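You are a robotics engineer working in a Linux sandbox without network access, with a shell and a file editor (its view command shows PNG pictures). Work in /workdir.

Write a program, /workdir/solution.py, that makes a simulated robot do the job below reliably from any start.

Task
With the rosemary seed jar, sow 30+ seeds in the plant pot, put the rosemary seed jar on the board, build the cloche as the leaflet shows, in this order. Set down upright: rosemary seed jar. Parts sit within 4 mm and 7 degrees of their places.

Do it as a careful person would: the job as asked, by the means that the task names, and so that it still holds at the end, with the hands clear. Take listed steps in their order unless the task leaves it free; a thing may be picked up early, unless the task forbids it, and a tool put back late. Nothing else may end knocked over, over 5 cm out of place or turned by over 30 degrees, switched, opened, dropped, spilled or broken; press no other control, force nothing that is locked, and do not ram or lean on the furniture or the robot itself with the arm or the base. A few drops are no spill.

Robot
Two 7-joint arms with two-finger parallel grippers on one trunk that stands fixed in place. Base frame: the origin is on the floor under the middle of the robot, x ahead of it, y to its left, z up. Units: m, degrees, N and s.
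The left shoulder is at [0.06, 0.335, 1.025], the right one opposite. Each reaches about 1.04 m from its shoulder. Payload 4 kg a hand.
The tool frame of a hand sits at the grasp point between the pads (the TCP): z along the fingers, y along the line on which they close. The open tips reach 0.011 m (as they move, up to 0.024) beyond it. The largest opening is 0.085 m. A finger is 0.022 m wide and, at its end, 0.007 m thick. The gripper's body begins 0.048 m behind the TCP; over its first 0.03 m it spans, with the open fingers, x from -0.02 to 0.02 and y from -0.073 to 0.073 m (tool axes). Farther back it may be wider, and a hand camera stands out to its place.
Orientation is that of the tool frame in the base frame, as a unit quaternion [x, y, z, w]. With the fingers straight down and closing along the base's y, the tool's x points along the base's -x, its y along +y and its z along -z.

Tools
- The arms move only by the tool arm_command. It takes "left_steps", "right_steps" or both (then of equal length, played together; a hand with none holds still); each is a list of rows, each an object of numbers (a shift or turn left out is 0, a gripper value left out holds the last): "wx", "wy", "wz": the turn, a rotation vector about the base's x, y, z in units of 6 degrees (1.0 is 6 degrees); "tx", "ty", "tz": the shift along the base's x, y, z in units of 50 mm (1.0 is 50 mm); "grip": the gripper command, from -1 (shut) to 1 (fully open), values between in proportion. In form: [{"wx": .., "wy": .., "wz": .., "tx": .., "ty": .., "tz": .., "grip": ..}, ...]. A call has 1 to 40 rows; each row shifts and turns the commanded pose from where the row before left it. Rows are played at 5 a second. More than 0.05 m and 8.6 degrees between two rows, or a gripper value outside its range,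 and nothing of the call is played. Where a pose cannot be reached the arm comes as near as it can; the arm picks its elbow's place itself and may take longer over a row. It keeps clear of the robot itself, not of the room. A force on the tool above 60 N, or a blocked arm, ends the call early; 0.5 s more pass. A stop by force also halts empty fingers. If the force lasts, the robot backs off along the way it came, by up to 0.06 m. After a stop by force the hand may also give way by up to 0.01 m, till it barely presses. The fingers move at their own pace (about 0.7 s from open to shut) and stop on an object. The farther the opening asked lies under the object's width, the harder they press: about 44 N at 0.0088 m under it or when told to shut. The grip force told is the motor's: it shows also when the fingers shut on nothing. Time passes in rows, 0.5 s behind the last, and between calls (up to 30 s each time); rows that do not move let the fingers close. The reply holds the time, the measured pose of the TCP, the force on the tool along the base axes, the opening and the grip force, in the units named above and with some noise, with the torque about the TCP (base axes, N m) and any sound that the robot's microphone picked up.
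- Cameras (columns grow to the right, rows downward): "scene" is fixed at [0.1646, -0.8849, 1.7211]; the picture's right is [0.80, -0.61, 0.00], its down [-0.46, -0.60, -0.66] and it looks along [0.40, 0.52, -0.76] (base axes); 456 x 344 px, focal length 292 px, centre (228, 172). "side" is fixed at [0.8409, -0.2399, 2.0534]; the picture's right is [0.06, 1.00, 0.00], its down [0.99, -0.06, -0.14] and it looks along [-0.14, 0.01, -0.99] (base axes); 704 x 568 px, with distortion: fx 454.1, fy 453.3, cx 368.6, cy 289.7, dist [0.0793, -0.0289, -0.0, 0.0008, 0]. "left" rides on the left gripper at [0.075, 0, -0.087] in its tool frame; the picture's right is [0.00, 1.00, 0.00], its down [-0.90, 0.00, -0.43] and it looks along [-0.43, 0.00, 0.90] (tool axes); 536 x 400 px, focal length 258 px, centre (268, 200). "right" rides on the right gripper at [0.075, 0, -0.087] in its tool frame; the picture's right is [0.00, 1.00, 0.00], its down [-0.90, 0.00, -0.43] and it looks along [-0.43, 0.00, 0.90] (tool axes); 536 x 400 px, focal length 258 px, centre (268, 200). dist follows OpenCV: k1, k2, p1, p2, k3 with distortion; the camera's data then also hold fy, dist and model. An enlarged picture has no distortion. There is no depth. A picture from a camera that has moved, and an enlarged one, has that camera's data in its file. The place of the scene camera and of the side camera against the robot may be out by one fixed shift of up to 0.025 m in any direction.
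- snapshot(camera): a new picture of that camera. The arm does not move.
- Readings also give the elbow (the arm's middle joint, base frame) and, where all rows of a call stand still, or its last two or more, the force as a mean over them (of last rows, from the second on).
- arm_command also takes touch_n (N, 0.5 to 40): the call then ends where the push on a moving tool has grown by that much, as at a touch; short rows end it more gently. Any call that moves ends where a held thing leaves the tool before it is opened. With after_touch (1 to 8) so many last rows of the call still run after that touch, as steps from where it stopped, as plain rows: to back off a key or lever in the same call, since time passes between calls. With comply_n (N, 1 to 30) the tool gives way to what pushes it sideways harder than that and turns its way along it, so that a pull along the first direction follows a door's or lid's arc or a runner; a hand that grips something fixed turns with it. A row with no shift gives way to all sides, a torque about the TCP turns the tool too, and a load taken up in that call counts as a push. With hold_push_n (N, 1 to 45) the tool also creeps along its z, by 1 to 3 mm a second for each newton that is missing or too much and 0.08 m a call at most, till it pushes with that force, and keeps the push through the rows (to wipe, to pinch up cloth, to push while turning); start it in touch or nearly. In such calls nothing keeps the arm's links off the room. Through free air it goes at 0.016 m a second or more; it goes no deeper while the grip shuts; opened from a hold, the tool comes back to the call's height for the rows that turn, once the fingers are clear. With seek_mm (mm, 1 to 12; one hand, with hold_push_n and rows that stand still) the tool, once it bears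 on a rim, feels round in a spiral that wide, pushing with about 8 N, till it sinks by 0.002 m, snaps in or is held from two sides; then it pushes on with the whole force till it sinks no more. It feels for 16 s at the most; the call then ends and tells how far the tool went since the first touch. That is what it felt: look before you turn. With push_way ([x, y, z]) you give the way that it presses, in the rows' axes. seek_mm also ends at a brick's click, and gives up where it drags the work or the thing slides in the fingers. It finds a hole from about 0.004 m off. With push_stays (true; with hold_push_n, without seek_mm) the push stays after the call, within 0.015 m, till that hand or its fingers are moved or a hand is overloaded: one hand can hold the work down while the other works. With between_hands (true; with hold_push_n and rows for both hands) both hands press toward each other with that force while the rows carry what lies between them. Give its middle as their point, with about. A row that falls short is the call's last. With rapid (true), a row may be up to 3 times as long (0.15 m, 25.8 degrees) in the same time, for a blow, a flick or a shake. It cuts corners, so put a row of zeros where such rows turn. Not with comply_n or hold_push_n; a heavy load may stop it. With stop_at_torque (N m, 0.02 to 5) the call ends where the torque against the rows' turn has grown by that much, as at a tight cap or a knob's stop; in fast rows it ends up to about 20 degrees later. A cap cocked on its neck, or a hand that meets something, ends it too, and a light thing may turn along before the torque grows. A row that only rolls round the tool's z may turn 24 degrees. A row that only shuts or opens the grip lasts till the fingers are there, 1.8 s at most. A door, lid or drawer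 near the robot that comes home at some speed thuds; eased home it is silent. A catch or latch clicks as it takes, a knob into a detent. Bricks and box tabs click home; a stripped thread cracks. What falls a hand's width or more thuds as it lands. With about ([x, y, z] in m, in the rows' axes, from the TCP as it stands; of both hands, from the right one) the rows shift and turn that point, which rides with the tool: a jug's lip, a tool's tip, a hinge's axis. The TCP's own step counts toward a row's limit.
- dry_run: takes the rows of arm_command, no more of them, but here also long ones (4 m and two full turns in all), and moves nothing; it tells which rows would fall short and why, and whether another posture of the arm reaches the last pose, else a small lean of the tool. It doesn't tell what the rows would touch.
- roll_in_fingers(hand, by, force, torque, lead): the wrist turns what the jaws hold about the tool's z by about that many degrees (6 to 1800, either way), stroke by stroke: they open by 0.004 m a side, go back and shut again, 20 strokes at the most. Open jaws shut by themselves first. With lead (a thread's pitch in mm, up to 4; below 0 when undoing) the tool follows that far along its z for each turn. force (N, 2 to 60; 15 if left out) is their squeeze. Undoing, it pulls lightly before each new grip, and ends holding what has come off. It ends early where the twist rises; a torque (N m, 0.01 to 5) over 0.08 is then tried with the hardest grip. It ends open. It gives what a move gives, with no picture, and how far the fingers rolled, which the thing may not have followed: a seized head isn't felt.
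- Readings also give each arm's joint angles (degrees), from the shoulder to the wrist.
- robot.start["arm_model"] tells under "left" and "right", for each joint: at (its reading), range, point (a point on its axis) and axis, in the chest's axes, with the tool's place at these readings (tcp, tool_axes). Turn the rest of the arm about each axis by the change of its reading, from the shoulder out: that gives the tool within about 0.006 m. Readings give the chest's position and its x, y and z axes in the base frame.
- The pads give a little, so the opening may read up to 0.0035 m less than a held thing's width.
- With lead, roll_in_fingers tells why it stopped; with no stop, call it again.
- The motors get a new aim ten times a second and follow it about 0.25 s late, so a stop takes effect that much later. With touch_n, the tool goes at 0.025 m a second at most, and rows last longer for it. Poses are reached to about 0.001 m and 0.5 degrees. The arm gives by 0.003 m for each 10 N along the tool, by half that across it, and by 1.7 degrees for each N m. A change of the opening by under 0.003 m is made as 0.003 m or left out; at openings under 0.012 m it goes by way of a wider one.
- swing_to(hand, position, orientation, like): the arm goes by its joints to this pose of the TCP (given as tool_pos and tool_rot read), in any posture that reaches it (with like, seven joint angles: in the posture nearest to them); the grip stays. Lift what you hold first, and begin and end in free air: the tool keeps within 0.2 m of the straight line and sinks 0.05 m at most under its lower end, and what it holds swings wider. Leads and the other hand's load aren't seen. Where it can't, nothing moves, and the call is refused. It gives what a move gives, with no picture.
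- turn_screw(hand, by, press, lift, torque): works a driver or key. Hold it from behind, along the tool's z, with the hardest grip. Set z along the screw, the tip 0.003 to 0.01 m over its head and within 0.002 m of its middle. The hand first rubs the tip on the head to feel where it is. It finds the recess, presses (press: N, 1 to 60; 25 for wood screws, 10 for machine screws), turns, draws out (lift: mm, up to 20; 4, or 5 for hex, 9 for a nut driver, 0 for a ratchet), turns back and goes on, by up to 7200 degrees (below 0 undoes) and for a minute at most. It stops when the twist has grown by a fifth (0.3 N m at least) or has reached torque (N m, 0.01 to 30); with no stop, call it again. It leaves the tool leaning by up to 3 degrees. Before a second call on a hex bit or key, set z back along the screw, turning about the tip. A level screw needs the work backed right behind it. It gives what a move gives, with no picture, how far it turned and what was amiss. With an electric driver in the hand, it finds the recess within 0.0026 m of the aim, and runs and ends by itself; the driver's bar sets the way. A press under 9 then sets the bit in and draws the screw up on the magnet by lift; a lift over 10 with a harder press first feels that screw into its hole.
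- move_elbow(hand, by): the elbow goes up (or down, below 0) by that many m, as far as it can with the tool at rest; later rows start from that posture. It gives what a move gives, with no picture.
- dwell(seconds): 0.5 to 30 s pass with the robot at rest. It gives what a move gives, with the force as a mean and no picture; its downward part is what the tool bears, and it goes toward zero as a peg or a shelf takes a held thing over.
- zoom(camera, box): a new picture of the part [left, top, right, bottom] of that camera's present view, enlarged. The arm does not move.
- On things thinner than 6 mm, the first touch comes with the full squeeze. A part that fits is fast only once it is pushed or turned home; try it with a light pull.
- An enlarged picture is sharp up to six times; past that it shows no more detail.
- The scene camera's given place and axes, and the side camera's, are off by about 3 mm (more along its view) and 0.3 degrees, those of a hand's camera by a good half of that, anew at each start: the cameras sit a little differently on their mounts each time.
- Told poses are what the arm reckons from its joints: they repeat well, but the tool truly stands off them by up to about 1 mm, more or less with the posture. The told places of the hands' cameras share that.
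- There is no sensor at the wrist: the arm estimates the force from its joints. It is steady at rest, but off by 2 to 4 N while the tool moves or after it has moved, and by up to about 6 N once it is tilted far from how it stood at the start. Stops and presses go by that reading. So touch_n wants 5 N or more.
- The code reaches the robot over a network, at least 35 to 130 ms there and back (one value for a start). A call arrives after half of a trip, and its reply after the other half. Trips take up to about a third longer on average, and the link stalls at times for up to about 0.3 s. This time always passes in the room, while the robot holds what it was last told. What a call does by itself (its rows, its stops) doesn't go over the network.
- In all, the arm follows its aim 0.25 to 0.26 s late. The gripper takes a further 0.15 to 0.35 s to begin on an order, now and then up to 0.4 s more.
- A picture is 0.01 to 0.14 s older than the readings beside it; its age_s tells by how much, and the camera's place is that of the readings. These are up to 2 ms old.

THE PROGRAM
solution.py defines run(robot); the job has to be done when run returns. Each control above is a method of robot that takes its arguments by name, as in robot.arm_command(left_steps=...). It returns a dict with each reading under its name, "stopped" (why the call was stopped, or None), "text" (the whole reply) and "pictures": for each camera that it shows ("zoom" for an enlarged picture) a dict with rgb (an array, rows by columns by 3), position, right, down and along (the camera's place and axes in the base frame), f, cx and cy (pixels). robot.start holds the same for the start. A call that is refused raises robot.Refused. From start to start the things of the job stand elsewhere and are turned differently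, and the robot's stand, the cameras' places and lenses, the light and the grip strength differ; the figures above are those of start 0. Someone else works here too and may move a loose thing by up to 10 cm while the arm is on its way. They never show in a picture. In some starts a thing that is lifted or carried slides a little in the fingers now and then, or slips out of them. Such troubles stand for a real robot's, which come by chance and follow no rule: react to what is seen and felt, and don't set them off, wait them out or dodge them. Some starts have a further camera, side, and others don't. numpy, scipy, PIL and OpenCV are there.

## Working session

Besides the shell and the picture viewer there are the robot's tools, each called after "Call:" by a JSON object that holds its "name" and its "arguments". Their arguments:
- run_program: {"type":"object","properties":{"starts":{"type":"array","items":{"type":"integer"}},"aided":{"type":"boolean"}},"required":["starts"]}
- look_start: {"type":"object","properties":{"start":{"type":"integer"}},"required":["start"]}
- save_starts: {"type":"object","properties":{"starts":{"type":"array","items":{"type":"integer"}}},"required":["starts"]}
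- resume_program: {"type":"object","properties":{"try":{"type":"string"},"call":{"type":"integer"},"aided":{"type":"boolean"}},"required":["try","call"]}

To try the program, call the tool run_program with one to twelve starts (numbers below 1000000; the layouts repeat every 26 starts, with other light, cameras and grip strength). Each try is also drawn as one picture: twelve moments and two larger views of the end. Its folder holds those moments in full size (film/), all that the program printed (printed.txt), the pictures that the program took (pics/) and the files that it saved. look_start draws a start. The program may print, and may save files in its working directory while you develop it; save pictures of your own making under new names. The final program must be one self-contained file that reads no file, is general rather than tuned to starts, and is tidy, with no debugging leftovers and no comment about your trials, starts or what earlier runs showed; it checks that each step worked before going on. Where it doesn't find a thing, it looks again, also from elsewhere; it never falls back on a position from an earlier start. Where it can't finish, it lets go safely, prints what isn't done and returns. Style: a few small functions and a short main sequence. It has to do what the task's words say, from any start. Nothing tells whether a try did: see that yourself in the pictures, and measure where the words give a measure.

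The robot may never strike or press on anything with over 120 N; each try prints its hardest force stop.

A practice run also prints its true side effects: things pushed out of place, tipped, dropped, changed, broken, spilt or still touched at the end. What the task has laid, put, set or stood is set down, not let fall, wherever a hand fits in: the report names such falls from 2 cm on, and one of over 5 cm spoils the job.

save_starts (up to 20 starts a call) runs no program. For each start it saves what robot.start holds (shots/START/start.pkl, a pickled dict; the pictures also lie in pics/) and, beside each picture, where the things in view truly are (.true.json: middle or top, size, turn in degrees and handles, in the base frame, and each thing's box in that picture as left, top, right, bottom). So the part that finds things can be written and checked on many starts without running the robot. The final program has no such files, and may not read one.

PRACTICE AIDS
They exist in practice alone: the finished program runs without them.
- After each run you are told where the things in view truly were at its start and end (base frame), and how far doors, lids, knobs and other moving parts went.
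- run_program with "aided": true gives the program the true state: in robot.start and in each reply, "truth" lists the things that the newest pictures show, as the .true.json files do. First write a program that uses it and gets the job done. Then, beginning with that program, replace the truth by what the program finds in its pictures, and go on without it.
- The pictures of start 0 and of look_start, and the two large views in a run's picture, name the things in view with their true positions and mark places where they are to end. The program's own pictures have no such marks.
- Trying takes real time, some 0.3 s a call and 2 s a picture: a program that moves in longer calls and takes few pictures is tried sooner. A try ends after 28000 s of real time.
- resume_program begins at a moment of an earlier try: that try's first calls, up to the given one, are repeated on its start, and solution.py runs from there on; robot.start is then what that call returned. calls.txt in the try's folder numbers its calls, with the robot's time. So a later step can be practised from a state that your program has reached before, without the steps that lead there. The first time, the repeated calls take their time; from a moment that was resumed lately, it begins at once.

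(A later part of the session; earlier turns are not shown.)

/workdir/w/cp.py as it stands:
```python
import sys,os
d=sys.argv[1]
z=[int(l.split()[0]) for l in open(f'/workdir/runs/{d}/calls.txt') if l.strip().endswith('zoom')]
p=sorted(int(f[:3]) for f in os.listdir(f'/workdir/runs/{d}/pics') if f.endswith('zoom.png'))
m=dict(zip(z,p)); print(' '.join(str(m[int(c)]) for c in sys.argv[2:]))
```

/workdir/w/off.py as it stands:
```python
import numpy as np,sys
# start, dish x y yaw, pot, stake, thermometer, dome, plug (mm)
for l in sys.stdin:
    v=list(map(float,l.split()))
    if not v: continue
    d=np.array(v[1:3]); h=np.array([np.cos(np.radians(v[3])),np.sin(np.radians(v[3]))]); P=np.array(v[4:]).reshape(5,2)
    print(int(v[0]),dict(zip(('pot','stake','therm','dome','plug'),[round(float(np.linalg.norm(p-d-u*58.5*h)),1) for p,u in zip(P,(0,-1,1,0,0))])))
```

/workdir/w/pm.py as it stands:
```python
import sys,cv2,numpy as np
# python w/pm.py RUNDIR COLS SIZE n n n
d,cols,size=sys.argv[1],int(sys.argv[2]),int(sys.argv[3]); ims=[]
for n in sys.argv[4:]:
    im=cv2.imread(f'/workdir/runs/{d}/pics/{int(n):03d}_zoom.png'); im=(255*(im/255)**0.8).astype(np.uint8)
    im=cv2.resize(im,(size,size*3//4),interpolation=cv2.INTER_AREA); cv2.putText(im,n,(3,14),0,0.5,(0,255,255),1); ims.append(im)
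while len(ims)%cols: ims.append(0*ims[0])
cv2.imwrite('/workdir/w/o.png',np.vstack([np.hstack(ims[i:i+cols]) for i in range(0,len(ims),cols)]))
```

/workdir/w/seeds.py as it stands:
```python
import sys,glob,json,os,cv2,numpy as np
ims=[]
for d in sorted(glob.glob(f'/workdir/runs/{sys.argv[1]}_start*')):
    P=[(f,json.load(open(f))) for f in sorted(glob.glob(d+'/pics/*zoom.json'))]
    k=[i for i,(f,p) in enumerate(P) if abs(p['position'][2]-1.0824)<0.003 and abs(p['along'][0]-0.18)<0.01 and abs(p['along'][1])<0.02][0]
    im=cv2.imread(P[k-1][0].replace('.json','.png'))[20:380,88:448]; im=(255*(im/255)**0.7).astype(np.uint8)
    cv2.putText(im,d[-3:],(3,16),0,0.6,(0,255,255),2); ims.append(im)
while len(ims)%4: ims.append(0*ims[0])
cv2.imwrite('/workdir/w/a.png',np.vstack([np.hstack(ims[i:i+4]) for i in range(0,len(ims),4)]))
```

View /workdir/runs/079_start266/film.png

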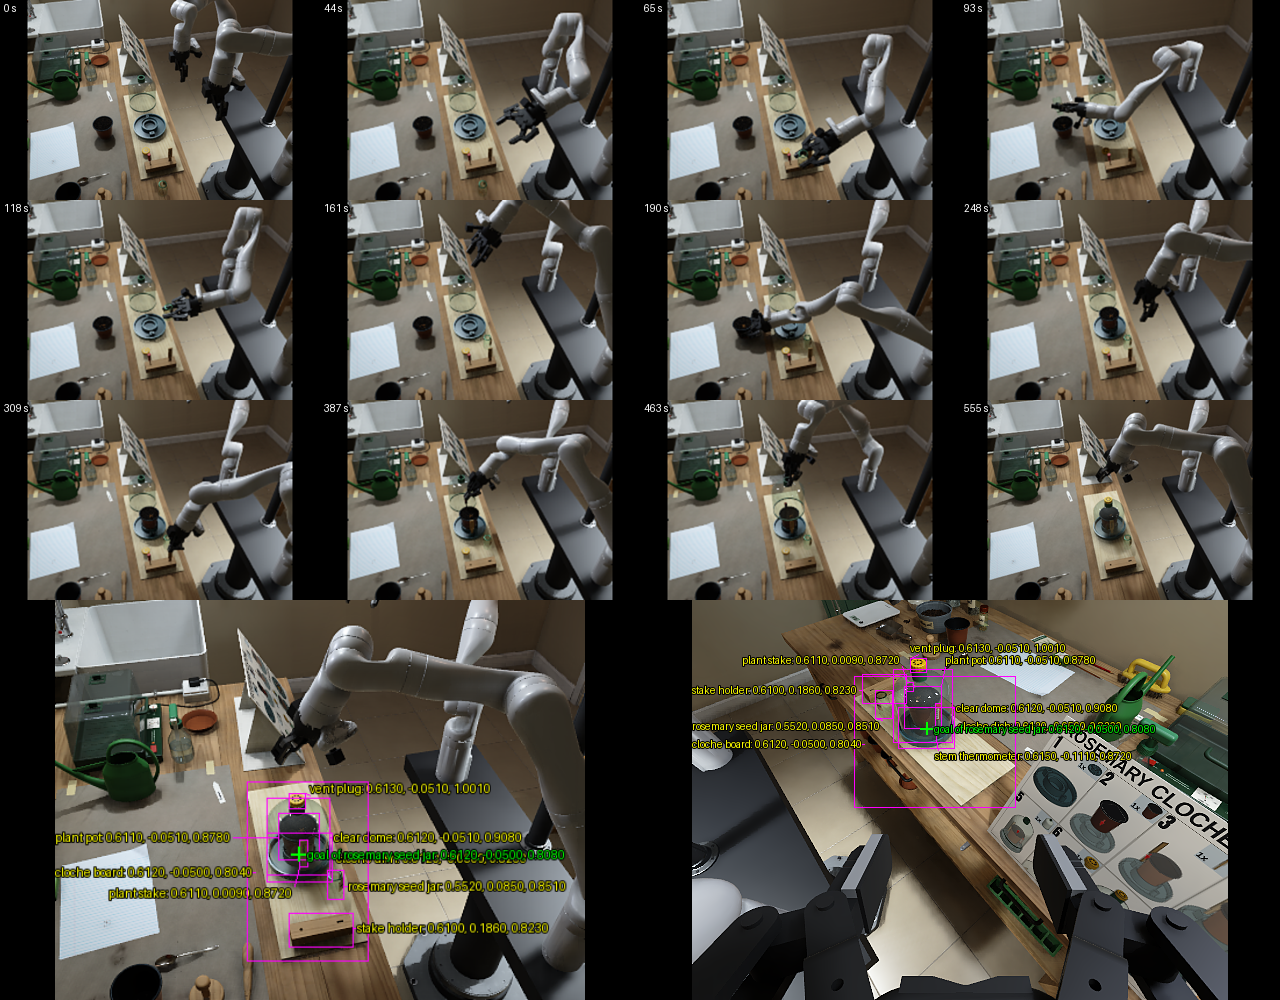

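Call:
{"name": "run_program", "arguments": {"starts": [272,273,274,275,276,277,278,279,280,281,282,283]}}

```text
start 272: the program ran to its end; ended at 494 s after 274 calls; force stops 0; side effects: none; picture: runs/080_start272/film.png
truly, at the start (base frame, m): rosemary seed jar middle [0.584, 0.381, 0.843], turned -92.0 degrees; plant pot middle [0.786, -0.075, 0.846], turned -175.0 degrees; board top [0.563, 0.021, 0.808], turned 89.0 degrees; cloche dish middle [0.563, 0.021, 0.826], turned 89.0 degrees; plant stake middle [0.602, -0.217, 0.869], turned 89.0 degrees; stem thermometer middle [0.514, -0.216, 0.869], turned 88.0 degrees; clear dome middle [0.568, 0.216, 0.901], turned 89.0 degrees; vent plug middle [0.509, -0.127, 0.82], turned 89.0 degrees; stake holder middle [0.557, -0.214, 0.823], turned 89.0 degrees; cloche board middle [0.563, 0.021, 0.804], turned 89.0 degrees
truly, at the end (base frame, m): rosemary seed jar middle [0.579, -0.129, 0.851], turned -68.0 degrees; plant pot middle [0.561, 0.021, 0.878], turned -163.0 degrees; board top [0.563, 0.021, 0.808], turned 89.0 degrees; cloche dish middle [0.564, 0.021, 0.826], turned 88.0 degrees; plant stake middle [0.562, -0.037, 0.872], turned 88.0 degrees; stem thermometer middle [0.566, 0.082, 0.872], turned 108.0 degrees; clear dome middle [0.563, 0.021, 0.908], turned 77.0 degrees; vent plug middle [0.563, 0.021, 1.001], turned 112.0 degrees; cloche board middle [0.563, 0.021, 0.804], turned 89.0 degrees; stake holder middle [0.557, -0.214, 0.823], turned 89.0 degrees
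truly, parts that move: seed drawer slides from 0 (shut) to 300 (open) mm: 0 at the start, 0 to 0 on the way, 0 at the end; kitchen scale tare button slides from 0 (shut) to 2 (open) mm: -0 at the start, -0 to -0 on the way, -0 at the end; mister nozzle turns from 0 (shut) to 90 (open) degrees: 90 at the start, 90 to 90 on the way, 90 at the end; mister trigger turns from 0 (shut) to 20 (open) degrees: -0 at the start, -0 to -0 on the way, -0 at the end; label drawer slides from 0 (shut) to 300 (open) mm: 0 at the start, 0 to 0 on the way, 0 at the end; cloth drawer slides from 0 (shut) to 300 (open) mm: 0 at the start, 0 to 0 on the way, 0 at the end
Done: the seeds are sown, the jar is on the board and the cloche is built.

start 273: the program ran to its end; ended at 563 s after 293 calls; force stops 0; side effects: none; picture: runs/080_start273/film.png
truly, at the start (base frame, m): rosemary seed jar middle [0.669, 0.433, 0.843], turned -89.0 degrees; plant pot middle [0.948, 0.147, 0.846], turned 90.0 degrees; board top [0.67, 0.033, 0.808], turned -88.0 degrees; cloche dish middle [0.67, 0.033, 0.826], turned -88.0 degrees; plant stake middle [0.618, 0.265, 0.869], turned -88.0 degrees; stem thermometer middle [0.711, 0.272, 0.869], turned -88.0 degrees; clear dome middle [0.676, -0.162, 0.901], turned -88.0 degrees; vent plug middle [0.716, 0.185, 0.82], turned -88.0 degrees; stake holder middle [0.663, 0.268, 0.823], turned -88.0 degrees; cloche board middle [0.67, 0.033, 0.804], turned -88.0 degrees
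truly, at the end (base frame, m): rosemary seed jar middle [0.605, 0.179, 0.851], turned -8.0 degrees; plant pot middle [0.671, 0.033, 0.878], turned 102.0 degrees; board top [0.67, 0.033, 0.808], turned -88.0 degrees; cloche dish middle [0.671, 0.033, 0.826], turned -88.0 degrees; plant stake middle [0.669, 0.091, 0.872], turned -89.0 degrees; stem thermometer middle [0.67, -0.028, 0.872], turned -101.0 degrees; clear dome middle [0.67, 0.034, 0.908], turned -76.0 degrees; vent plug middle [0.67, 0.034, 1.001], turned -79.0 degrees; cloche board middle [0.67, 0.033, 0.804], turned -88.0 degrees; stake holder middle [0.663, 0.269, 0.823], turned -88.0 degrees
truly, parts that move: seed drawer slides from 0 (shut) to 300 (open) mm: 0 at the start, 0 to 0 on the way, 0 at the end; kitchen scale tare button slides from 0 (shut) to 2 (open) mm: -0 at the start, -0 to -0 on the way, -0 at the end; label drawer slides from 0 (shut) to 300 (open) mm: 0 at the start, 0 to 0 on the way, 0 at the end; mister nozzle turns from 0 (shut) to 90 (open) degrees: 90 at the start, 90 to 90 on the way, 90 at the end; mister trigger turns from 0 (shut) to 20 (open) degrees: -0 at the start, -0 to -0 on the way, -0 at the end
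Done: the seeds are sown, the jar is on the board and the cloche is built.

start 274: the program ran to its end; ended at 491 s after 252 calls; force stops 0; side effects: none; picture: runs/080_start274/film.png
truly, at the start (base frame, m): rosemary seed jar middle [0.701, 0.389, 0.843], turned -82.0 degrees; plant pot middle [0.978, 0.019, 0.846], turned -180.0 degrees; board top [0.673, 0.038, 0.808], turned -92.0 degrees; cloche dish middle [0.673, 0.038, 0.826], turned -92.0 degrees; plant stake middle [0.638, 0.273, 0.869], turned -92.0 degrees; stem thermometer middle [0.73, 0.274, 0.869], turned -92.0 degrees; clear dome middle [0.665, -0.157, 0.901], turned -92.0 degrees; vent plug middle [0.729, 0.186, 0.82], turned -92.0 degrees; stake holder middle [0.683, 0.273, 0.823], turned -92.0 degrees
truly, at the end (base frame, m): rosemary seed jar middle [0.62, 0.196, 0.851], turned 3.0 degrees; plant pot middle [0.674, 0.038, 0.878], turned -171.0 degrees; board top [0.673, 0.038, 0.808], turned -92.0 degrees; cloche dish middle [0.673, 0.038, 0.826], turned -92.0 degrees; plant stake middle [0.675, 0.097, 0.872], turned -93.0 degrees; stem thermometer middle [0.67, -0.023, 0.872], turned -107.0 degrees; clear dome middle [0.673, 0.038, 0.908], turned -80.0 degrees; vent plug middle [0.674, 0.039, 1.001], turned -80.0 degrees; cloche board middle [0.673, 0.038, 0.804], turned -92.0 degrees; stake holder middle [0.683, 0.274, 0.823], turned -92.0 degrees
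truly, parts that move: seed drawer slides from 0 (shut) to 300 (open) mm: 0 at the start, 0 to 0 on the way, 0 at the end; kitchen scale tare button slides from 0 (shut) to 2 (open) mm: -0 at the start, -0 to -0 on the way, -0 at the end; mister nozzle turns from 0 (shut) to 90 (open) degrees: 90 at the start, 90 to 90 on the way, 90 at the end; mister trigger turns from 0 (shut) to 20 (open) degrees: -0 at the start, -0 to -0 on the way, -0 at the end; label drawer slides from 0 (shut) to 300 (open) mm: 0 at the start, 0 to 0 on the way, 0 at the end
Done: the seeds are sown, the jar is on the board and the cloche is built.

start 275: the program ran to its end; ended at 535 s after 262 calls; force stops 0; side effects: none; picture: runs/080_start275/film.png
truly, at the start (base frame, m): rosemary seed jar middle [0.597, 0.304, 0.843], turned -80.0 degrees; plant pot middle [0.814, -0.128, 0.846], turned 147.0 degrees; board top [0.566, -0.055, 0.808], turned -90.0 degrees; cloche dish middle [0.566, -0.055, 0.826], turned -90.0 degrees; plant stake middle [0.521, 0.178, 0.869], turned -90.0 degrees; stem thermometer middle [0.614, 0.183, 0.869], turned -90.0 degrees; clear dome middle [0.566, -0.25, 0.901], turned -90.0 degrees; vent plug middle [0.616, 0.095, 0.82], turned -90.0 degrees; cloche board middle [0.566, -0.055, 0.804], turned -90.0 degrees; stake holder middle [0.566, 0.18, 0.823], turned -90.0 degrees; label drawer middle [0.621, -0.05, 0.689], slid to 0.0 (shut 0.0, open 0.3)
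truly, at the end (base frame, m): rosemary seed jar middle [0.505, 0.083, 0.851], turned -104.0 degrees; plant pot middle [0.567, -0.054, 0.878], turned 171.0 degrees; board top [0.566, -0.055, 0.808], turned -90.0 degrees; cloche dish middle [0.566, -0.055, 0.826], turned -90.0 degrees; plant stake middle [0.566, 0.004, 0.872], turned -89.0 degrees; stem thermometer middle [0.566, -0.116, 0.872], turned -107.0 degrees; clear dome middle [0.566, -0.055, 0.908], turned -66.0 degrees; vent plug middle [0.567, -0.055, 1.001], turned -102.0 degrees; cloche board middle [0.566, -0.055, 0.804], turned -90.0 degrees; stake holder middle [0.566, 0.18, 0.823], turned -90.0 degrees
truly, parts that move: label drawer slides from 0 (shut) to 300 (open) mm: 0 at the start, 0 to 0 on the way, 0 at the end; seed drawer slides from 0 (shut) to 300 (open) mm: 0 at the start, 0 to 0 on the way, 0 at the end; mister nozzle turns from 0 (shut) to 90 (open) degrees: 90 at the start, 90 to 90 on the way, 90 at the end; mister trigger turns from 0 (shut) to 20 (open) degrees: -0 at the start, -0 to -0 on the way, -0 at the end
Done: the seeds are sown, the jar is on the board and the cloche is built.

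start 276: the program ran to its end; ended at 534 s after 272 calls; force stops 0; side effects: none; picture: runs/080_start276/film.png
truly, at the start (base frame, m): rosemary seed jar middle [0.615, 0.3, 0.843], turned -86.0 degrees; plant pot middle [0.874, -0.203, 0.846], turned -116.0 degrees; board top [0.614, -0.087, 0.808], turned -93.0 degrees; cloche dish middle [0.614, -0.087, 0.826], turned -93.0 degrees; plant stake middle [0.583, 0.148, 0.869], turned -93.0 degrees; stem thermometer middle [0.676, 0.147, 0.869], turned -93.0 degrees; clear dome middle [0.602, -0.281, 0.901], turned -93.0 degrees; vent plug middle [0.673, 0.06, 0.82], turned -93.0 degrees; cloche board middle [0.614, -0.087, 0.804], turned -93.0 degrees; stake holder middle [0.628, 0.148, 0.823], turned -93.0 degrees
truly, at the end (base frame, m): rosemary seed jar middle [0.561, 0.054, 0.851], turned -121.0 degrees; plant pot middle [0.613, -0.086, 0.878], turned -94.0 degrees; board top [0.614, -0.087, 0.808], turned -93.0 degrees; cloche dish middle [0.614, -0.087, 0.826], turned -93.0 degrees; plant stake middle [0.617, -0.029, 0.872], turned -94.0 degrees; stem thermometer middle [0.612, -0.148, 0.872], turned -104.0 degrees; clear dome middle [0.615, -0.087, 0.908], turned -69.0 degrees; vent plug middle [0.615, -0.087, 1.001], turned -81.0 degrees; cloche board middle [0.614, -0.087, 0.804], turned -93.0 degrees; stake holder middle [0.628, 0.148, 0.823], turned -93.0 degrees
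truly, parts that move: seed drawer slides from 0 (shut) to 300 (open) mm: 0 at the start, 0 to 0 on the way, 0 at the end; label drawer slides from 0 (shut) to 300 (open) mm: 0 at the start, 0 to 0 on the way, 0 at the end; mister nozzle turns from 0 (shut) to 90 (open) degrees: 90 at the start, 90 to 90 on the way, 90 at the end; mister trigger turns from 0 (shut) to 20 (open) degrees: -0 at the start, -0 to -0 on the way, -0 at the end
Done: the seeds are sown, the jar is on the board and the cloche is built.

start 277: the program ran to its end; ended at 509 s after 264 calls; force stops 0; side effects: none; picture: runs/080_start277/film.png
truly, at the start (base frame, m): rosemary seed jar middle [0.626, 0.253, 0.843], turned -86.0 degrees; plant pot middle [0.791, -0.174, 0.846], turned 148.0 degrees; board top [0.562, -0.096, 0.808], turned -91.0 degrees; cloche dish middle [0.562, -0.096, 0.826], turned -91.0 degrees; plant stake middle [0.522, 0.137, 0.869], turned -91.0 degrees; stem thermometer middle [0.615, 0.14, 0.869], turned -91.0 degrees; clear dome middle [0.557, -0.291, 0.901], turned -91.0 degrees; vent plug middle [0.615, 0.052, 0.82], turned -91.0 degrees; stake holder middle [0.567, 0.139, 0.823], turned -91.0 degrees; cloche board middle [0.562, -0.096, 0.804], turned -91.0 degrees; wooden dibber middle [0.735, 0.201, 0.813], turned 82.0 degrees
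truly, at the end (base frame, m): rosemary seed jar middle [0.505, 0.038, 0.851], turned -86.0 degrees; plant pot middle [0.562, -0.096, 0.878], turned 173.0 degrees; board top [0.562, -0.096, 0.808], turned -91.0 degrees; cloche dish middle [0.562, -0.097, 0.826], turned -91.0 degrees; plant stake middle [0.563, -0.039, 0.872], turned -91.0 degrees; stem thermometer middle [0.56, -0.158, 0.872], turned -105.0 degrees; clear dome middle [0.561, -0.096, 0.908], turned -57.0 degrees; vent plug middle [0.562, -0.096, 1.001], turned -91.0 degrees; cloche board middle [0.562, -0.096, 0.804], turned -91.0 degrees; stake holder middle [0.567, 0.139, 0.823], turned -91.0 degrees
truly, parts that move: seed drawer slides from 0 (shut) to 300 (open) mm: 0 at the start, 0 to 0 on the way, 0 at the end; label drawer slides from 0 (shut) to 300 (open) mm: 0 at the start, 0 to 0 on the way, 0 at the end; mister nozzle turns from 0 (shut) to 90 (open) degrees: 90 at the start, 90 to 90 on the way, 90 at the end; mister trigger turns from 0 (shut) to 20 (open) degrees: -0 at the start, -0 to -0 on the way, -0 at the end
Done: the seeds are sown, the jar is on the board and the cloche is built.

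start 278: the program ran to its end; ended at 770 s after 364 calls; force stops 0; side effects: none; picture: runs/080_start278/film.png
truly, at the start (base frame, m): rosemary seed jar middle [0.706, 0.379, 0.843], turned -95.0 degrees; plant pot middle [0.898, 0.094, 0.846], turned 78.0 degrees; board top [0.66, 0.016, 0.808], turned -90.0 degrees; cloche dish middle [0.66, 0.016, 0.826], turned -90.0 degrees; plant stake middle [0.615, 0.249, 0.869], turned -90.0 degrees; stem thermometer middle [0.708, 0.254, 0.869], turned -90.0 degrees; clear dome middle [0.66, -0.179, 0.901], turned -90.0 degrees; vent plug middle [0.71, 0.166, 0.82], turned -90.0 degrees; cloche board middle [0.66, 0.016, 0.804], turned -90.0 degrees; stake holder middle [0.66, 0.251, 0.823], turned -90.0 degrees
truly, at the end (base frame, m): rosemary seed jar middle [0.681, -0.193, 0.851], turned -44.0 degrees; plant pot middle [0.661, 0.017, 0.878], turned 90.0 degrees; board top [0.66, 0.016, 0.808], turned -90.0 degrees; cloche dish middle [0.661, 0.016, 0.826], turned -90.0 degrees; plant stake middle [0.66, 0.074, 0.872], turned -89.0 degrees; stem thermometer middle [0.66, -0.045, 0.872], turned -106.0 degrees; clear dome middle [0.661, 0.016, 0.908], turned -102.0 degrees; vent plug middle [0.662, 0.015, 1.001], turned -74.0 degrees; cloche board middle [0.66, 0.016, 0.804], turned -90.0 degrees; stake holder middle [0.66, 0.251, 0.823], turned -90.0 degrees
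truly, parts that move: seed drawer slides from 0 (shut) to 300 (open) mm: 0 at the start, 0 to 0 on the way, 0 at the end; label drawer slides from 0 (shut) to 300 (open) mm: 0 at the start, 0 to 0 on the way, 0 at the end; mister nozzle turns from 0 (shut) to 90 (open) degrees: 90 at the start, 90 to 90 on the way, 90 at the end; mister trigger turns from 0 (shut) to 20 (open) degrees: -0 at the start, -0 to -0 on the way, -0 at the end; cloth drawer slides from 0 (shut) to 300 (open) mm: 0 at the start, 0 to 0 on the way, 0 at the end
Setback: the jar has slipped.
Setback: the plug is not where it was.
Setback: the plug is not where it was.
Done: the seeds are sown, the jar is on the board and the cloche is built.

start 279: the program ran to its end; ended at 580 s after 286 calls; force stops 0; side effects: none; picture: runs/080_start279/film.png
truly, at the start (base frame, m): rosemary seed jar middle [0.648, 0.411, 0.843], turned -83.0 degrees; plant pot middle [0.89, -0.119, 0.846], turned 83.0 degrees; board top [0.623, 0.007, 0.808], turned -92.0 degrees; cloche dish middle [0.623, 0.007, 0.826], turned -92.0 degrees; plant stake middle [0.584, 0.241, 0.869], turned -92.0 degrees; stem thermometer middle [0.677, 0.243, 0.869], turned -91.0 degrees; clear dome middle [0.618, -0.188, 0.901], turned -92.0 degrees; vent plug middle [0.677, 0.156, 0.82], turned -92.0 degrees; stake holder middle [0.629, 0.242, 0.823], turned -92.0 degrees; cloche board middle [0.623, 0.007, 0.804], turned -92.0 degrees; wooden dibber middle [0.785, 0.351, 0.813], turned 82.0 degrees
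truly, at the end (base frame, m): rosemary seed jar middle [0.567, 0.143, 0.851], turned -118.0 degrees; plant pot middle [0.623, 0.006, 0.878], turned 95.0 degrees; board top [0.623, 0.007, 0.808], turned -92.0 degrees; cloche dish middle [0.624, 0.007, 0.826], turned -92.0 degrees; plant stake middle [0.625, 0.066, 0.872], turned -91.0 degrees; stem thermometer middle [0.622, -0.055, 0.872], turned -77.0 degrees; clear dome middle [0.624, 0.007, 0.908], turned -79.0 degrees; vent plug middle [0.624, 0.006, 1.001], turned -59.0 degrees; cloche board middle [0.623, 0.007, 0.804], turned -92.0 degrees; stake holder middle [0.63, 0.244, 0.823], turned -89.0 degrees
truly, parts that move: seed drawer slides from 0 (shut) to 300 (open) mm: 0 at the start, 0 to 0 on the way, 0 at the end; label drawer slides from 0 (shut) to 300 (open) mm: 0 at the start, 0 to 0 on the way, 0 at the end; mister nozzle turns from 0 (shut) to 90 (open) degrees: 90 at the start, 90 to 90 on the way, 90 at the end; mister trigger turns from 0 (shut) to 20 (open) degrees: -0 at the start, -0 to -0 on the way, -0 at the end
Setback: the plug is not where it was.
Done: the seeds are sown, the jar is on the board and the cloche is built.

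start 280: the program ran to its end; ended at 513 s after 266 calls; force stops 0; side effects: none; picture: runs/080_start280/film.png
truly, at the start (base frame, m): rosemary seed jar middle [0.666, 0.415, 0.843], turned -79.0 degrees; plant pot middle [0.909, 0.007, 0.846], turned 99.0 degrees; board top [0.665, 0.063, 0.808], turned -86.0 degrees; cloche dish middle [0.665, 0.063, 0.826], turned -86.0 degrees; plant stake middle [0.605, 0.292, 0.869], turned -86.0 degrees; stem thermometer middle [0.697, 0.303, 0.869], turned -86.0 degrees; clear dome middle [0.678, -0.132, 0.901], turned -86.0 degrees; vent plug middle [0.705, 0.216, 0.82], turned -86.0 degrees; stake holder middle [0.65, 0.297, 0.823], turned -86.0 degrees; cloche board middle [0.665, 0.063, 0.804], turned -86.0 degrees; wooden dibber middle [0.835, 0.351, 0.813], turned 82.0 degrees
truly, at the end (base frame, m): rosemary seed jar middle [0.593, 0.211, 0.851], turned 5.0 degrees; plant pot middle [0.665, 0.063, 0.878], turned 134.0 degrees; board top [0.665, 0.063, 0.808], turned -86.0 degrees; cloche dish middle [0.666, 0.063, 0.826], turned -86.0 degrees; plant stake middle [0.661, 0.123, 0.872], turned -86.0 degrees; stem thermometer middle [0.67, 0.002, 0.872], turned -73.0 degrees; clear dome middle [0.666, 0.063, 0.908], turned -51.0 degrees; vent plug middle [0.666, 0.063, 1.001], turned -75.0 degrees; cloche board middle [0.665, 0.063, 0.804], turned -86.0 degrees; stake holder middle [0.65, 0.3, 0.823], turned -85.0 degrees
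truly, parts that move: seed drawer slides from 0 (shut) to 300 (open) mm: 0 at the start, 0 to 0 on the way, 0 at the end; kitchen scale tare button slides from 0 (shut) to 2 (open) mm: -0 at the start, -0 to -0 on the way, -0 at the end; mister nozzle turns from 0 (shut) to 90 (open) degrees: 90 at the start, 90 to 90 on the way, 90 at the end; label drawer slides from 0 (shut) to 300 (open) mm: 0 at the start, 0 to 0 on the way, 0 at the end; mister trigger turns from 0 (shut) to 20 (open) degrees: -0 at the start, -0 to -0 on the way, -0 at the end
Done: the seeds are sown, the jar is on the board and the cloche is built.

start 281: the program ran to its end; ended at 560 s after 310 calls; force stops 0; side effects: none; picture: runs/080_start281/film.png
truly, at the start (base frame, m): rosemary seed jar middle [0.651, 0.405, 0.843], turned -90.0 degrees; plant pot middle [0.882, -0.076, 0.846], turned -137.0 degrees; board top [0.617, 0.039, 0.808], turned 87.0 degrees; cloche dish middle [0.617, 0.039, 0.826], turned 87.0 degrees; plant stake middle [0.65, -0.2, 0.869], turned 87.0 degrees; stem thermometer middle [0.563, -0.196, 0.869], turned 87.0 degrees; clear dome middle [0.626, 0.234, 0.901], turned 87.0 degrees; vent plug middle [0.56, -0.108, 0.82], turned 87.0 degrees; wooden dibber middle [0.785, 0.351, 0.813], turned 82.0 degrees; stake holder middle [0.606, -0.195, 0.823], turned 87.0 degrees; cloche board middle [0.617, 0.039, 0.804], turned 87.0 degrees
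truly, at the end (base frame, m): rosemary seed jar middle [0.631, -0.112, 0.851], turned -66.0 degrees; plant pot middle [0.617, 0.039, 0.878], turned -138.0 degrees; board top [0.617, 0.039, 0.808], turned 87.0 degrees; cloche dish middle [0.617, 0.039, 0.826], turned 87.0 degrees; plant stake middle [0.614, -0.019, 0.872], turned 87.0 degrees; stem thermometer middle [0.618, 0.097, 0.872], turned 101.0 degrees; clear dome middle [0.617, 0.039, 0.908], turned 76.0 degrees; vent plug middle [0.618, 0.039, 1.001], turned 88.0 degrees; cloche board middle [0.617, 0.039, 0.804], turned 87.0 degrees; stake holder middle [0.606, -0.195, 0.823], turned 88.0 degrees
truly, parts that move: seed drawer slides from 0 (shut) to 300 (open) mm: 0 at the start, 0 to 0 on the way, 0 at the end; kitchen scale tare button slides from 0 (shut) to 2 (open) mm: -0 at the start, -0 to -0 on the way, -0 at the end; label drawer slides from 0 (shut) to 300 (open) mm: 0 at the start, 0 to 0 on the way, 0 at the end; mister nozzle turns from 0 (shut) to 90 (open) degrees: 90 at the start, 90 to 90 on the way, 90 at the end; mister trigger turns from 0 (shut) to 20 (open) degrees: -0 at the start, -0 to -0 on the way, -0 at the end; cloth drawer slides from 0 (shut) to 300 (open) mm: 0 at the start, 0 to 0 on the way, 0 at the end
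Setback: the stake has slipped.
Setback: the dome is not where it was.
Done: the seeds are sown, the jar is on the board and the cloche is built.

start 282: the program ran to its end; ended at 497 s after 263 calls; force stops 0; side effects: none; picture: runs/080_start282/film.png
truly, at the start (base frame, m): rosemary seed jar middle [0.585, 0.297, 0.843], turned -85.0 degrees; plant pot middle [0.781, -0.086, 0.846], turned -79.0 degrees; board top [0.56, -0.089, 0.808], turned -88.0 degrees; cloche dish middle [0.56, -0.089, 0.826], turned -88.0 degrees; plant stake middle [0.506, 0.142, 0.869], turned -88.0 degrees; stem thermometer middle [0.599, 0.151, 0.869], turned -88.0 degrees; clear dome middle [0.567, -0.283, 0.901], turned -88.0 degrees; vent plug middle [0.604, 0.063, 0.82], turned -88.0 degrees; stake holder middle [0.551, 0.146, 0.823], turned -88.0 degrees; cloche board middle [0.56, -0.089, 0.804], turned -88.0 degrees
truly, at the end (base frame, m): rosemary seed jar middle [0.493, 0.066, 0.851], turned -1.0 degrees; plant pot middle [0.559, -0.087, 0.878], turned -68.0 degrees; board top [0.56, -0.089, 0.808], turned -88.0 degrees; cloche dish middle [0.56, -0.089, 0.826], turned -88.0 degrees; plant stake middle [0.558, -0.03, 0.872], turned -88.0 degrees; stem thermometer middle [0.562, -0.15, 0.872], turned -106.0 degrees; clear dome middle [0.56, -0.088, 0.908], turned -63.0 degrees; vent plug middle [0.561, -0.089, 1.001], turned -88.0 degrees; cloche board middle [0.56, -0.089, 0.804], turned -88.0 degrees; stake holder middle [0.551, 0.146, 0.823], turned -88.0 degrees; cloche leaflet middle [0.55, -0.612, 0.933], turned -91.0 degrees
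truly, parts that move: seed drawer slides from 0 (shut) to 300 (open) mm: 0 at the start, 0 to 0 on the way, 0 at the end; kitchen scale tare button slides from 0 (shut) to 2 (open) mm: -0 at the start, -0 to -0 on the way, -0 at the end; label drawer slides from 0 (shut) to 300 (open) mm: 0 at the start, 0 to 0 on the way, 0 at the end; mister nozzle turns from 0 (shut) to 90 (open) degrees: 90 at the start, 90 to 90 on the way, 90 at the end; mister trigger turns from 0 (shut) to 20 (open) degrees: -0 at the start, -0 to -0 on the way, -0 at the end
Done: the seeds are sown, the jar is on the board and the cloche is built.

start 283: the program ran to its end; ended at 504 s after 265 calls; force stops 0; side effects: none; picture: runs/080_start283/film.png
truly, at the start (base frame, m): rosemary seed jar middle [0.661, 0.225, 0.843], turned -88.0 degrees; plant pot middle [0.828, -0.019, 0.846], turned -112.0 degrees; board top [0.609, -0.116, 0.808], turned -91.0 degrees; cloche dish middle [0.609, -0.116, 0.826], turned -91.0 degrees; plant stake middle [0.567, 0.117, 0.869], turned -91.0 degrees; stem thermometer middle [0.66, 0.12, 0.869], turned -91.0 degrees; clear dome middle [0.606, -0.311, 0.901], turned -91.0 degrees; vent plug middle [0.661, 0.033, 0.82], turned -91.0 degrees; cloche board middle [0.609, -0.116, 0.804], turned -91.0 degrees; stake holder middle [0.613, 0.118, 0.823], turned -91.0 degrees
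truly, at the end (base frame, m): rosemary seed jar middle [0.55, 0.023, 0.851], turned -85.0 degrees; plant pot middle [0.609, -0.116, 0.878], turned -114.0 degrees; board top [0.609, -0.117, 0.808], turned -91.0 degrees; cloche dish middle [0.609, -0.117, 0.826], turned -91.0 degrees; plant stake middle [0.61, -0.058, 0.872], turned -90.0 degrees; stem thermometer middle [0.611, -0.177, 0.872], turned -103.0 degrees; clear dome middle [0.61, -0.118, 0.908], turned -78.0 degrees; vent plug middle [0.61, -0.118, 1.001], turned -64.0 degrees; cloche board middle [0.609, -0.117, 0.804], turned -91.0 degrees; stake holder middle [0.613, 0.118, 0.823], turned -91.0 degrees
truly, parts that move: seed drawer slides from 0 (shut) to 300 (open) mm: 0 at the start, 0 to 0 on the way, 0 at the end; label drawer slides from 0 (shut) to 300 (open) mm: 0 at the start, 0 to 0 on the way, 0 at the end; mister nozzle turns from 0 (shut) to 90 (open) degrees: 90 at the start, 90 to 90 on the way, 90 at the end; mister trigger turns from 0 (shut) to 20 (open) degrees: -0 at the start, -0 to -0 on the way, -0 at the end
Done: the seeds are sown, the jar is on the board and the cloche is built.
```

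```bash
cd /workdir && python w/off.py <<'E'
272 564 21 88 561 21 562 -37 566 82 563 21 563 21
273 671 33 -88 671 33 669 91 670 -28 670 34 670 34
274 673 38 -92 674 38 675 97 670 -23 673 38 674 39
275 566 -55 -90 567 -54 566 4 566 -116 566 -55 567 -55
276 614 -87 -93 613 -86 617 -29 612 -148 615 -87 615 -87
277 562 -97 -91 562 -96 563 -39 560 -158 561 -96 562 -96
278 661 16 -90 661 17 660 74 660 -45 661 16 662 15
279 624 7 -92 623 6 625 66 622 -55 624 7 624 6
280 666 63 -86 665 63 661 123 670 2 666 63 666 63
281 617 39 87 617 39 614 -19 618 97 617 39 618 39
282 560 -89 -88 559 -87 558 -30 562 -150 560 -88 561 -89
283 609 -117 -91 609 -116 610 -58 611 -177 610 -118 610 -118
E
python w/seeds.py 080; awk 'NR>=20 && NR<=75' runs/080_start278/calls.txt | tr '\n' ';'
```

```text
272 {'pot': 3.0, 'stake': 0.5, 'therm': 2.5, 'dome': 1.0, 'plug': 1.0}
273 {'pot': 0.0, 'stake': 0.5, 'therm': 4.0, 'dome': 1.4, 'plug': 1.4}
274 {'pot': 1.0, 'stake': 0.5, 'therm': 2.7, 'dome': 0.0, 'plug': 1.4}
275 {'pot': 1.4, 'stake': 0.5, 'therm': 2.5, 'dome': 0.0, 'plug': 1.0}
276 {'pot': 1.4, 'stake': 0.4, 'therm': 2.8, 'dome': 1.0, 'plug': 1.0}
277 {'pot': 1.0, 'stake': 0.5, 'therm': 2.7, 'dome': 1.4, 'plug': 1.0}
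278 {'pot': 1.0, 'stake': 1.1, 'therm': 2.7, 'dome': 0.0, 'plug': 1.4}
279 {'pot': 1.4, 'stake': 1.2, 'therm': 3.5, 'dome': 0.0, 'plug': 1.0}
280 {'pot': 1.0, 'stake': 1.9, 'therm': 2.6, 'dome': 0.0, 'plug': 0.0}
281 {'pot': 0.0, 'stake': 0.4, 'therm': 2.1, 'dome': 0.0, 'plug': 1.0}
282 {'pot': 2.2, 'stake': 0.5, 'therm': 2.5, 'dome': 1.0, 'plug': 1.0}
283 {'pot': 1.0, 'stake': 0.5, 'therm': 3.4, 'dome': 1.4, 'plug': 1.4}
20 61.4 s arm_command;21 61.5 s zoom;22 65.5 s arm_command;23 65.6 s zoom;24 67.8 s arm_command;25 67.9 s zoom;26 69.7 s arm_command;27 69.8 s zoom;28 71.6 s arm_command;29 71.7 s zoom;30 72.9 s arm_command;31 74.5 s arm_command;32 75.6 s dwell;33 76.7 s dwell;34 78.7 s arm_command;35 78.8 s zoom;36 81.0 s arm_command;37 82.1 s dwell;38 83.2 s dwell;39 84.6 s arm_command;40 87.4 s arm_command;41 90.6 s arm_command;42 97.9 s swing_to;43 98.0 s zoom;44 98.1 s zoom;45 98.2 s zoom;46 98.3 s zoom;47 99.4 s zoom;48 100.8 s zoom;49 119.2 s swing_to;50 120.0 s arm_command;51 120.1 s zoom;52 124.1 s arm_command;53 124.2 s zoom;54 126.4 s arm_command;55 126.5 s zoom;56 128.3 s arm_command;57 128.4 s zoom;58 130.2 s arm_command;59 130.3 s zoom;60 131.5 s arm_command;61 133.3 s arm_command;62 134.4 s dwell;63 135.5 s dwell;64 136.9 s arm_command;65 137.0 s zoom;66 142.4 s arm_command;67 152.1 s arm_command;68 152.9 s arm_command;69 153.1 s zoom;70 155.2 s arm_command;71 156.8 s arm_command;72 158.4 s arm_command;73 160.0 s arm_command;74 161.9 s arm_command;75 162.0 s zoom;
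```

View /workdir/w/a.png

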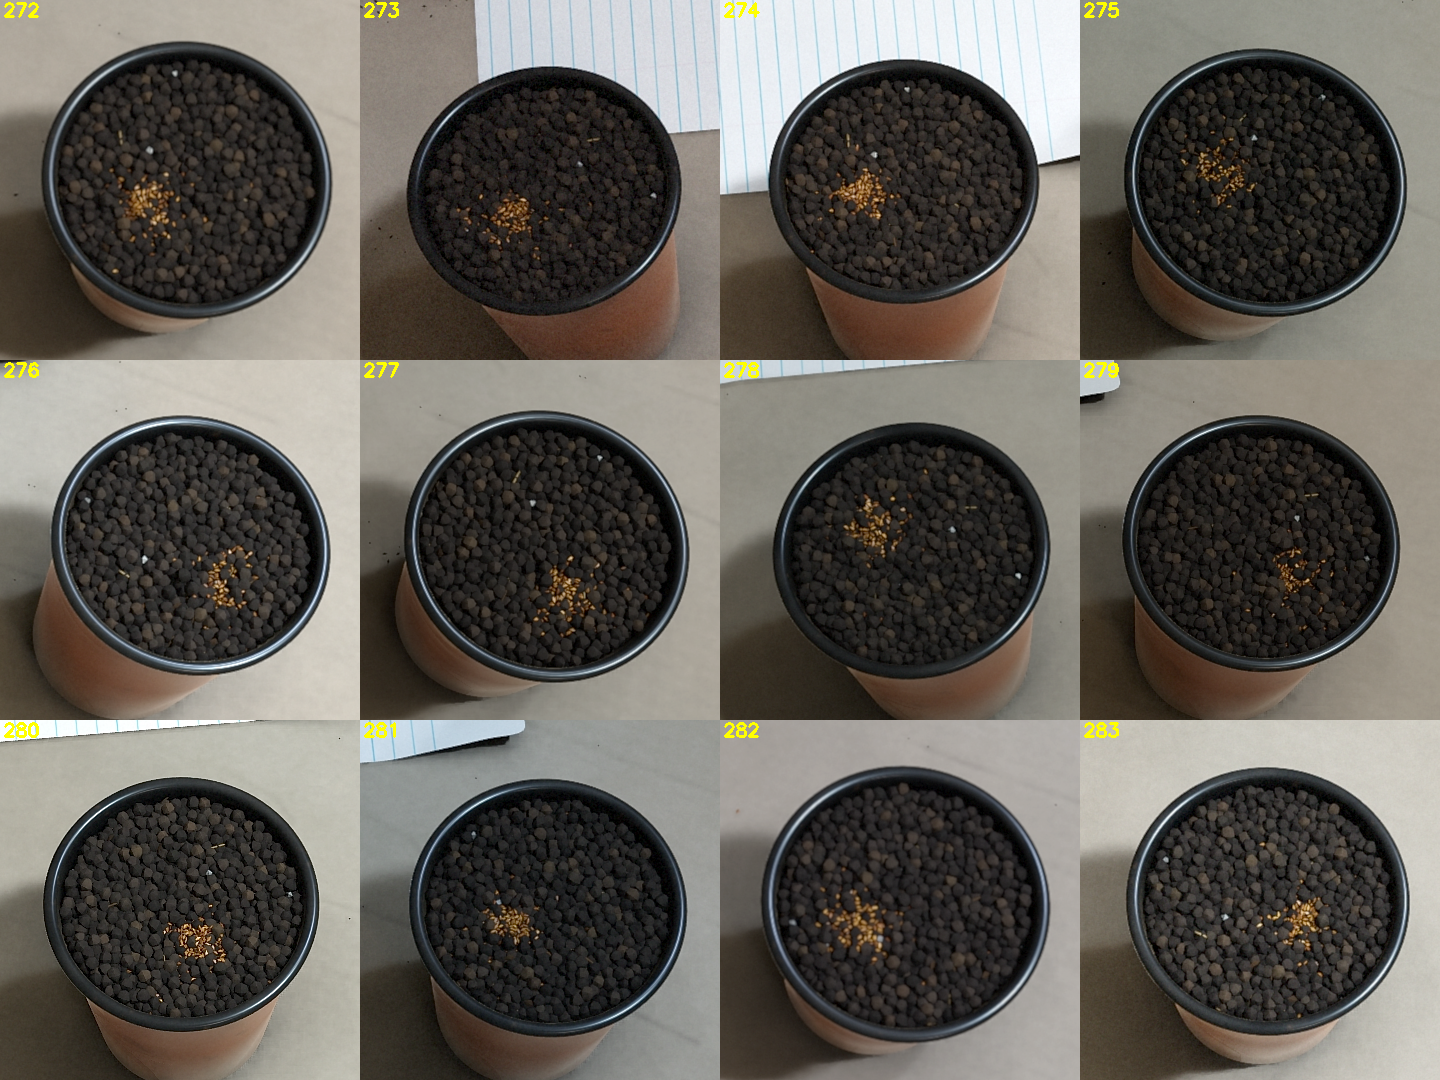

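View /workdir/runs/080_start278/film.png

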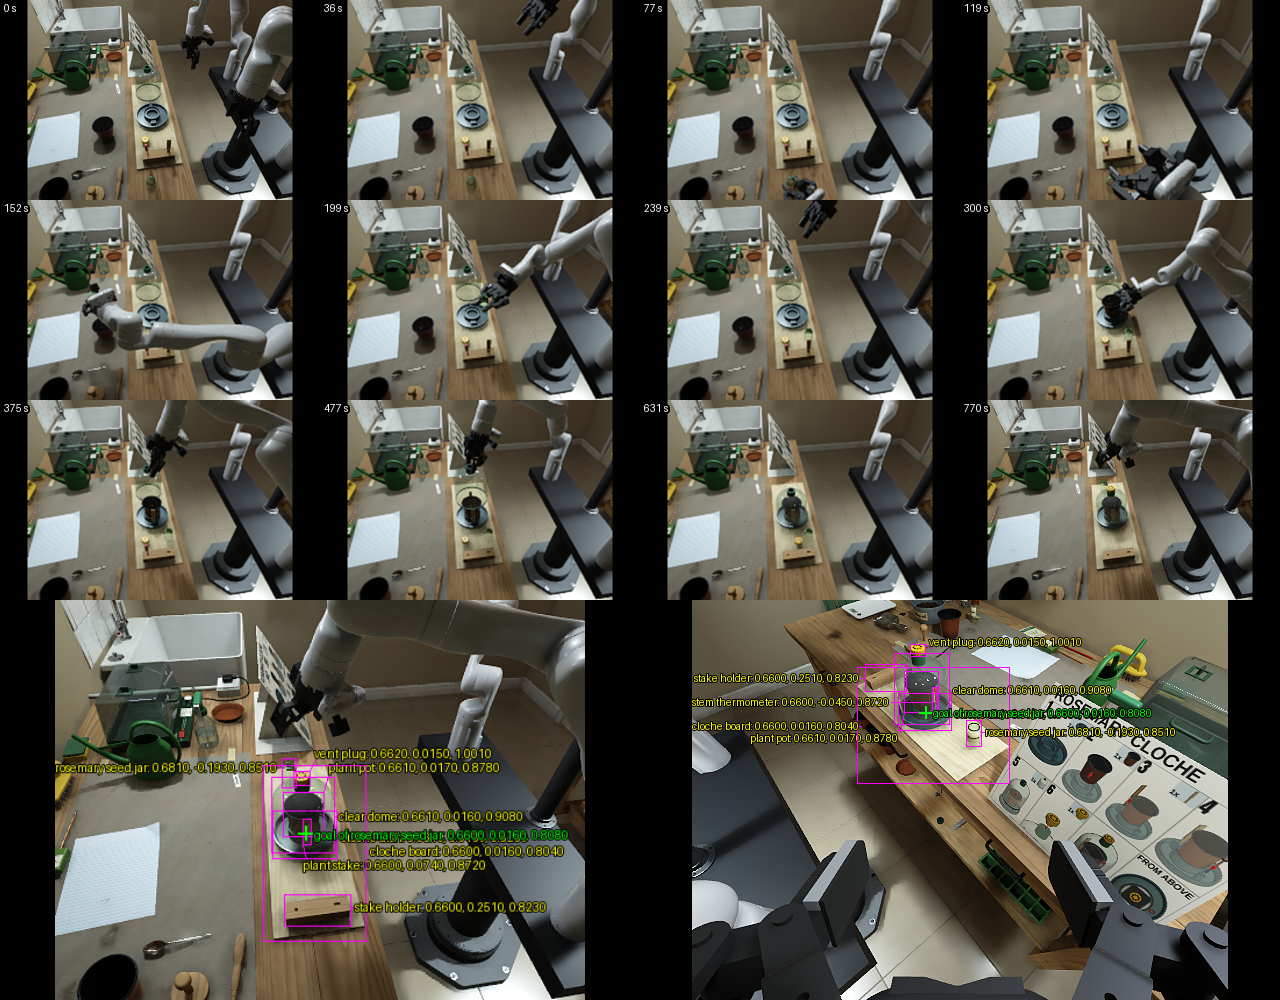

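```bash
cd /workdir && python - <<'E'
import cv2,glob,numpy as np
a=cv2.imread('w/a.png')
c=[a[525:645,1235:1355],a[520:640,165:285]]
cv2.imwrite('w/b.png',np.hstack([cv2.resize(x,None,fx=6,fy=6,interpolation=cv2.INTER_CUBIC) for x in c]))
ims=[]
for d in sorted(glob.glob('runs/080_start*')):
    f=sorted(glob.glob(d+'/film/*.png'))[-1]
    im=cv2.resize(cv2.imread(f),(480,360),interpolation=cv2.INTER_CUBIC); cv2.putText(im,d[-3:],(3,18),0,0.6,(0,255,255),2); ims.append(im)
cv2.imwrite('w/c.png',np.vstack([np.hstack(ims[i:i+4]) for i in range(0,12,4)]))
E
python w/pm.py 080_start278 3 420 $(python w/cp.py 080_start278 29 35 48 51 59 65); awk '$2>195 && $2<330' runs/080_start281/calls.txt | tr '\n' ';'; echo; awk '$2>225 && $2<330' runs/079_start266/calls.txt | tr '\n' ';'
```

```text
99 195.9 s arm_command;100 197.1 s arm_command;101 198.1 s dwell;102 199.2 s dwell;103 200.9 s arm_command;104 201.0 s zoom;105 204.5 s arm_command;106 213.1 s arm_command;107 221.6 s arm_command;108 223.5 s arm_command;109 224.3 s arm_command;110 224.3 s zoom;111 226.1 s arm_command;112 226.8 s arm_command;113 226.9 s zoom;114 227.8 s zoom;115 229.3 s arm_command;116 230.1 s arm_command;117 230.8 s arm_command;118 231.6 s arm_command;119 235.6 s arm_command;120 235.7 s zoom;121 237.4 s arm_command;122 238.3 s arm_command;123 241.1 s arm_command;124 241.1 s zoom;125 245.0 s arm_command;126 251.9 s swing_to;127 253.4 s arm_command;128 255.9 s arm_command;129 256.0 s zoom;130 257.6 s arm_command;131 257.7 s zoom;132 259.4 s arm_command;133 259.4 s zoom;134 260.8 s arm_command;135 260.9 s zoom;136 261.9 s arm_command;137 263.4 s arm_command;138 264.6 s dwell;139 265.7 s dwell;140 267.4 s arm_command;141 268.5 s dwell;142 269.5 s dwell;143 270.9 s arm_command;144 272.6 s arm_command;145 274.8 s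 arm_command;146 283.3 s swing_to;147 283.3 s zoom;148 283.4 s zoom;149 283.4 s zoom;150 283.5 s zoom;151 284.8 s zoom;152 285.7 s zoom;153 286.0 s zoom;154 295.1 s swing_to;155 295.9 s arm_command;156 298.2 s arm_command;157 298.3 s zoom;158 300.1 s arm_command;159 300.2 s zoom;160 301.9 s arm_command;161 302.0 s zoom;162 303.4 s arm_command;163 303.5 s zoom;164 304.5 s arm_command;165 305.7 s arm_command;166 306.7 s dwell;167 307.8 s dwell;168 309.9 s arm_command;169 309.9 s zoom;170 312.7 s arm_command;171 316.3 s arm_command;172 317.0 s arm_command;173 317.1 s zoom;174 321.3 s arm_command;175 322.0 s arm_command;176 322.8 s arm_command;177 323.5 s arm_command;178 323.6 s zoom;179 323.9 s zoom;180 324.9 s arm_command;181 325.8 s arm_command;182 326.6 s arm_command;183 327.4 s arm_command;
117 225.1 s zoom;118 226.9 s arm_command;119 227.7 s arm_command;120 230.2 s arm_command;121 230.2 s zoom;122 234.0 s arm_command;123 247.7 s swing_to;124 249.0 s arm_command;125 251.2 s arm_command;126 251.2 s zoom;127 253.1 s arm_command;128 253.2 s zoom;129 254.9 s arm_command;130 254.9 s zoom;131 256.5 s arm_command;132 256.5 s zoom;133 257.7 s arm_command;134 259.0 s arm_command;135 260.1 s dwell;136 261.1 s dwell;137 263.0 s arm_command;138 264.1 s dwell;139 265.1 s dwell;140 266.5 s arm_command;141 268.2 s arm_command;142 270.4 s arm_command;143 275.8 s swing_to;144 283.0 s swing_to;145 283.1 s zoom;146 283.1 s zoom;147 283.2 s zoom;148 283.2 s zoom;149 284.3 s zoom;150 285.0 s zoom;151 285.4 s zoom;152 293.3 s swing_to;153 298.6 s swing_to;154 299.3 s arm_command;155 301.4 s arm_command;156 301.5 s zoom;157 303.5 s arm_command;158 303.6 s zoom;159 305.3 s arm_command;160 305.3 s zoom;161 306.9 s arm_command;162 306.9 s zoom;163 308.0 s arm_command;164 309.4 s arm_command;165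 310.4 s dwell;166 311.5 s dwell;167 313.6 s arm_command;168 313.7 s zoom;169 316.4 s arm_command;170 320.2 s arm_command;171 320.9 s arm_command;172 321.0 s zoom;173 325.2 s arm_command;174 325.9 s arm_command;175 325.9 s zoom;176 326.2 s zoom;177 327.1 s arm_command;178 327.9 s arm_command;179 328.6 s arm_command;
```

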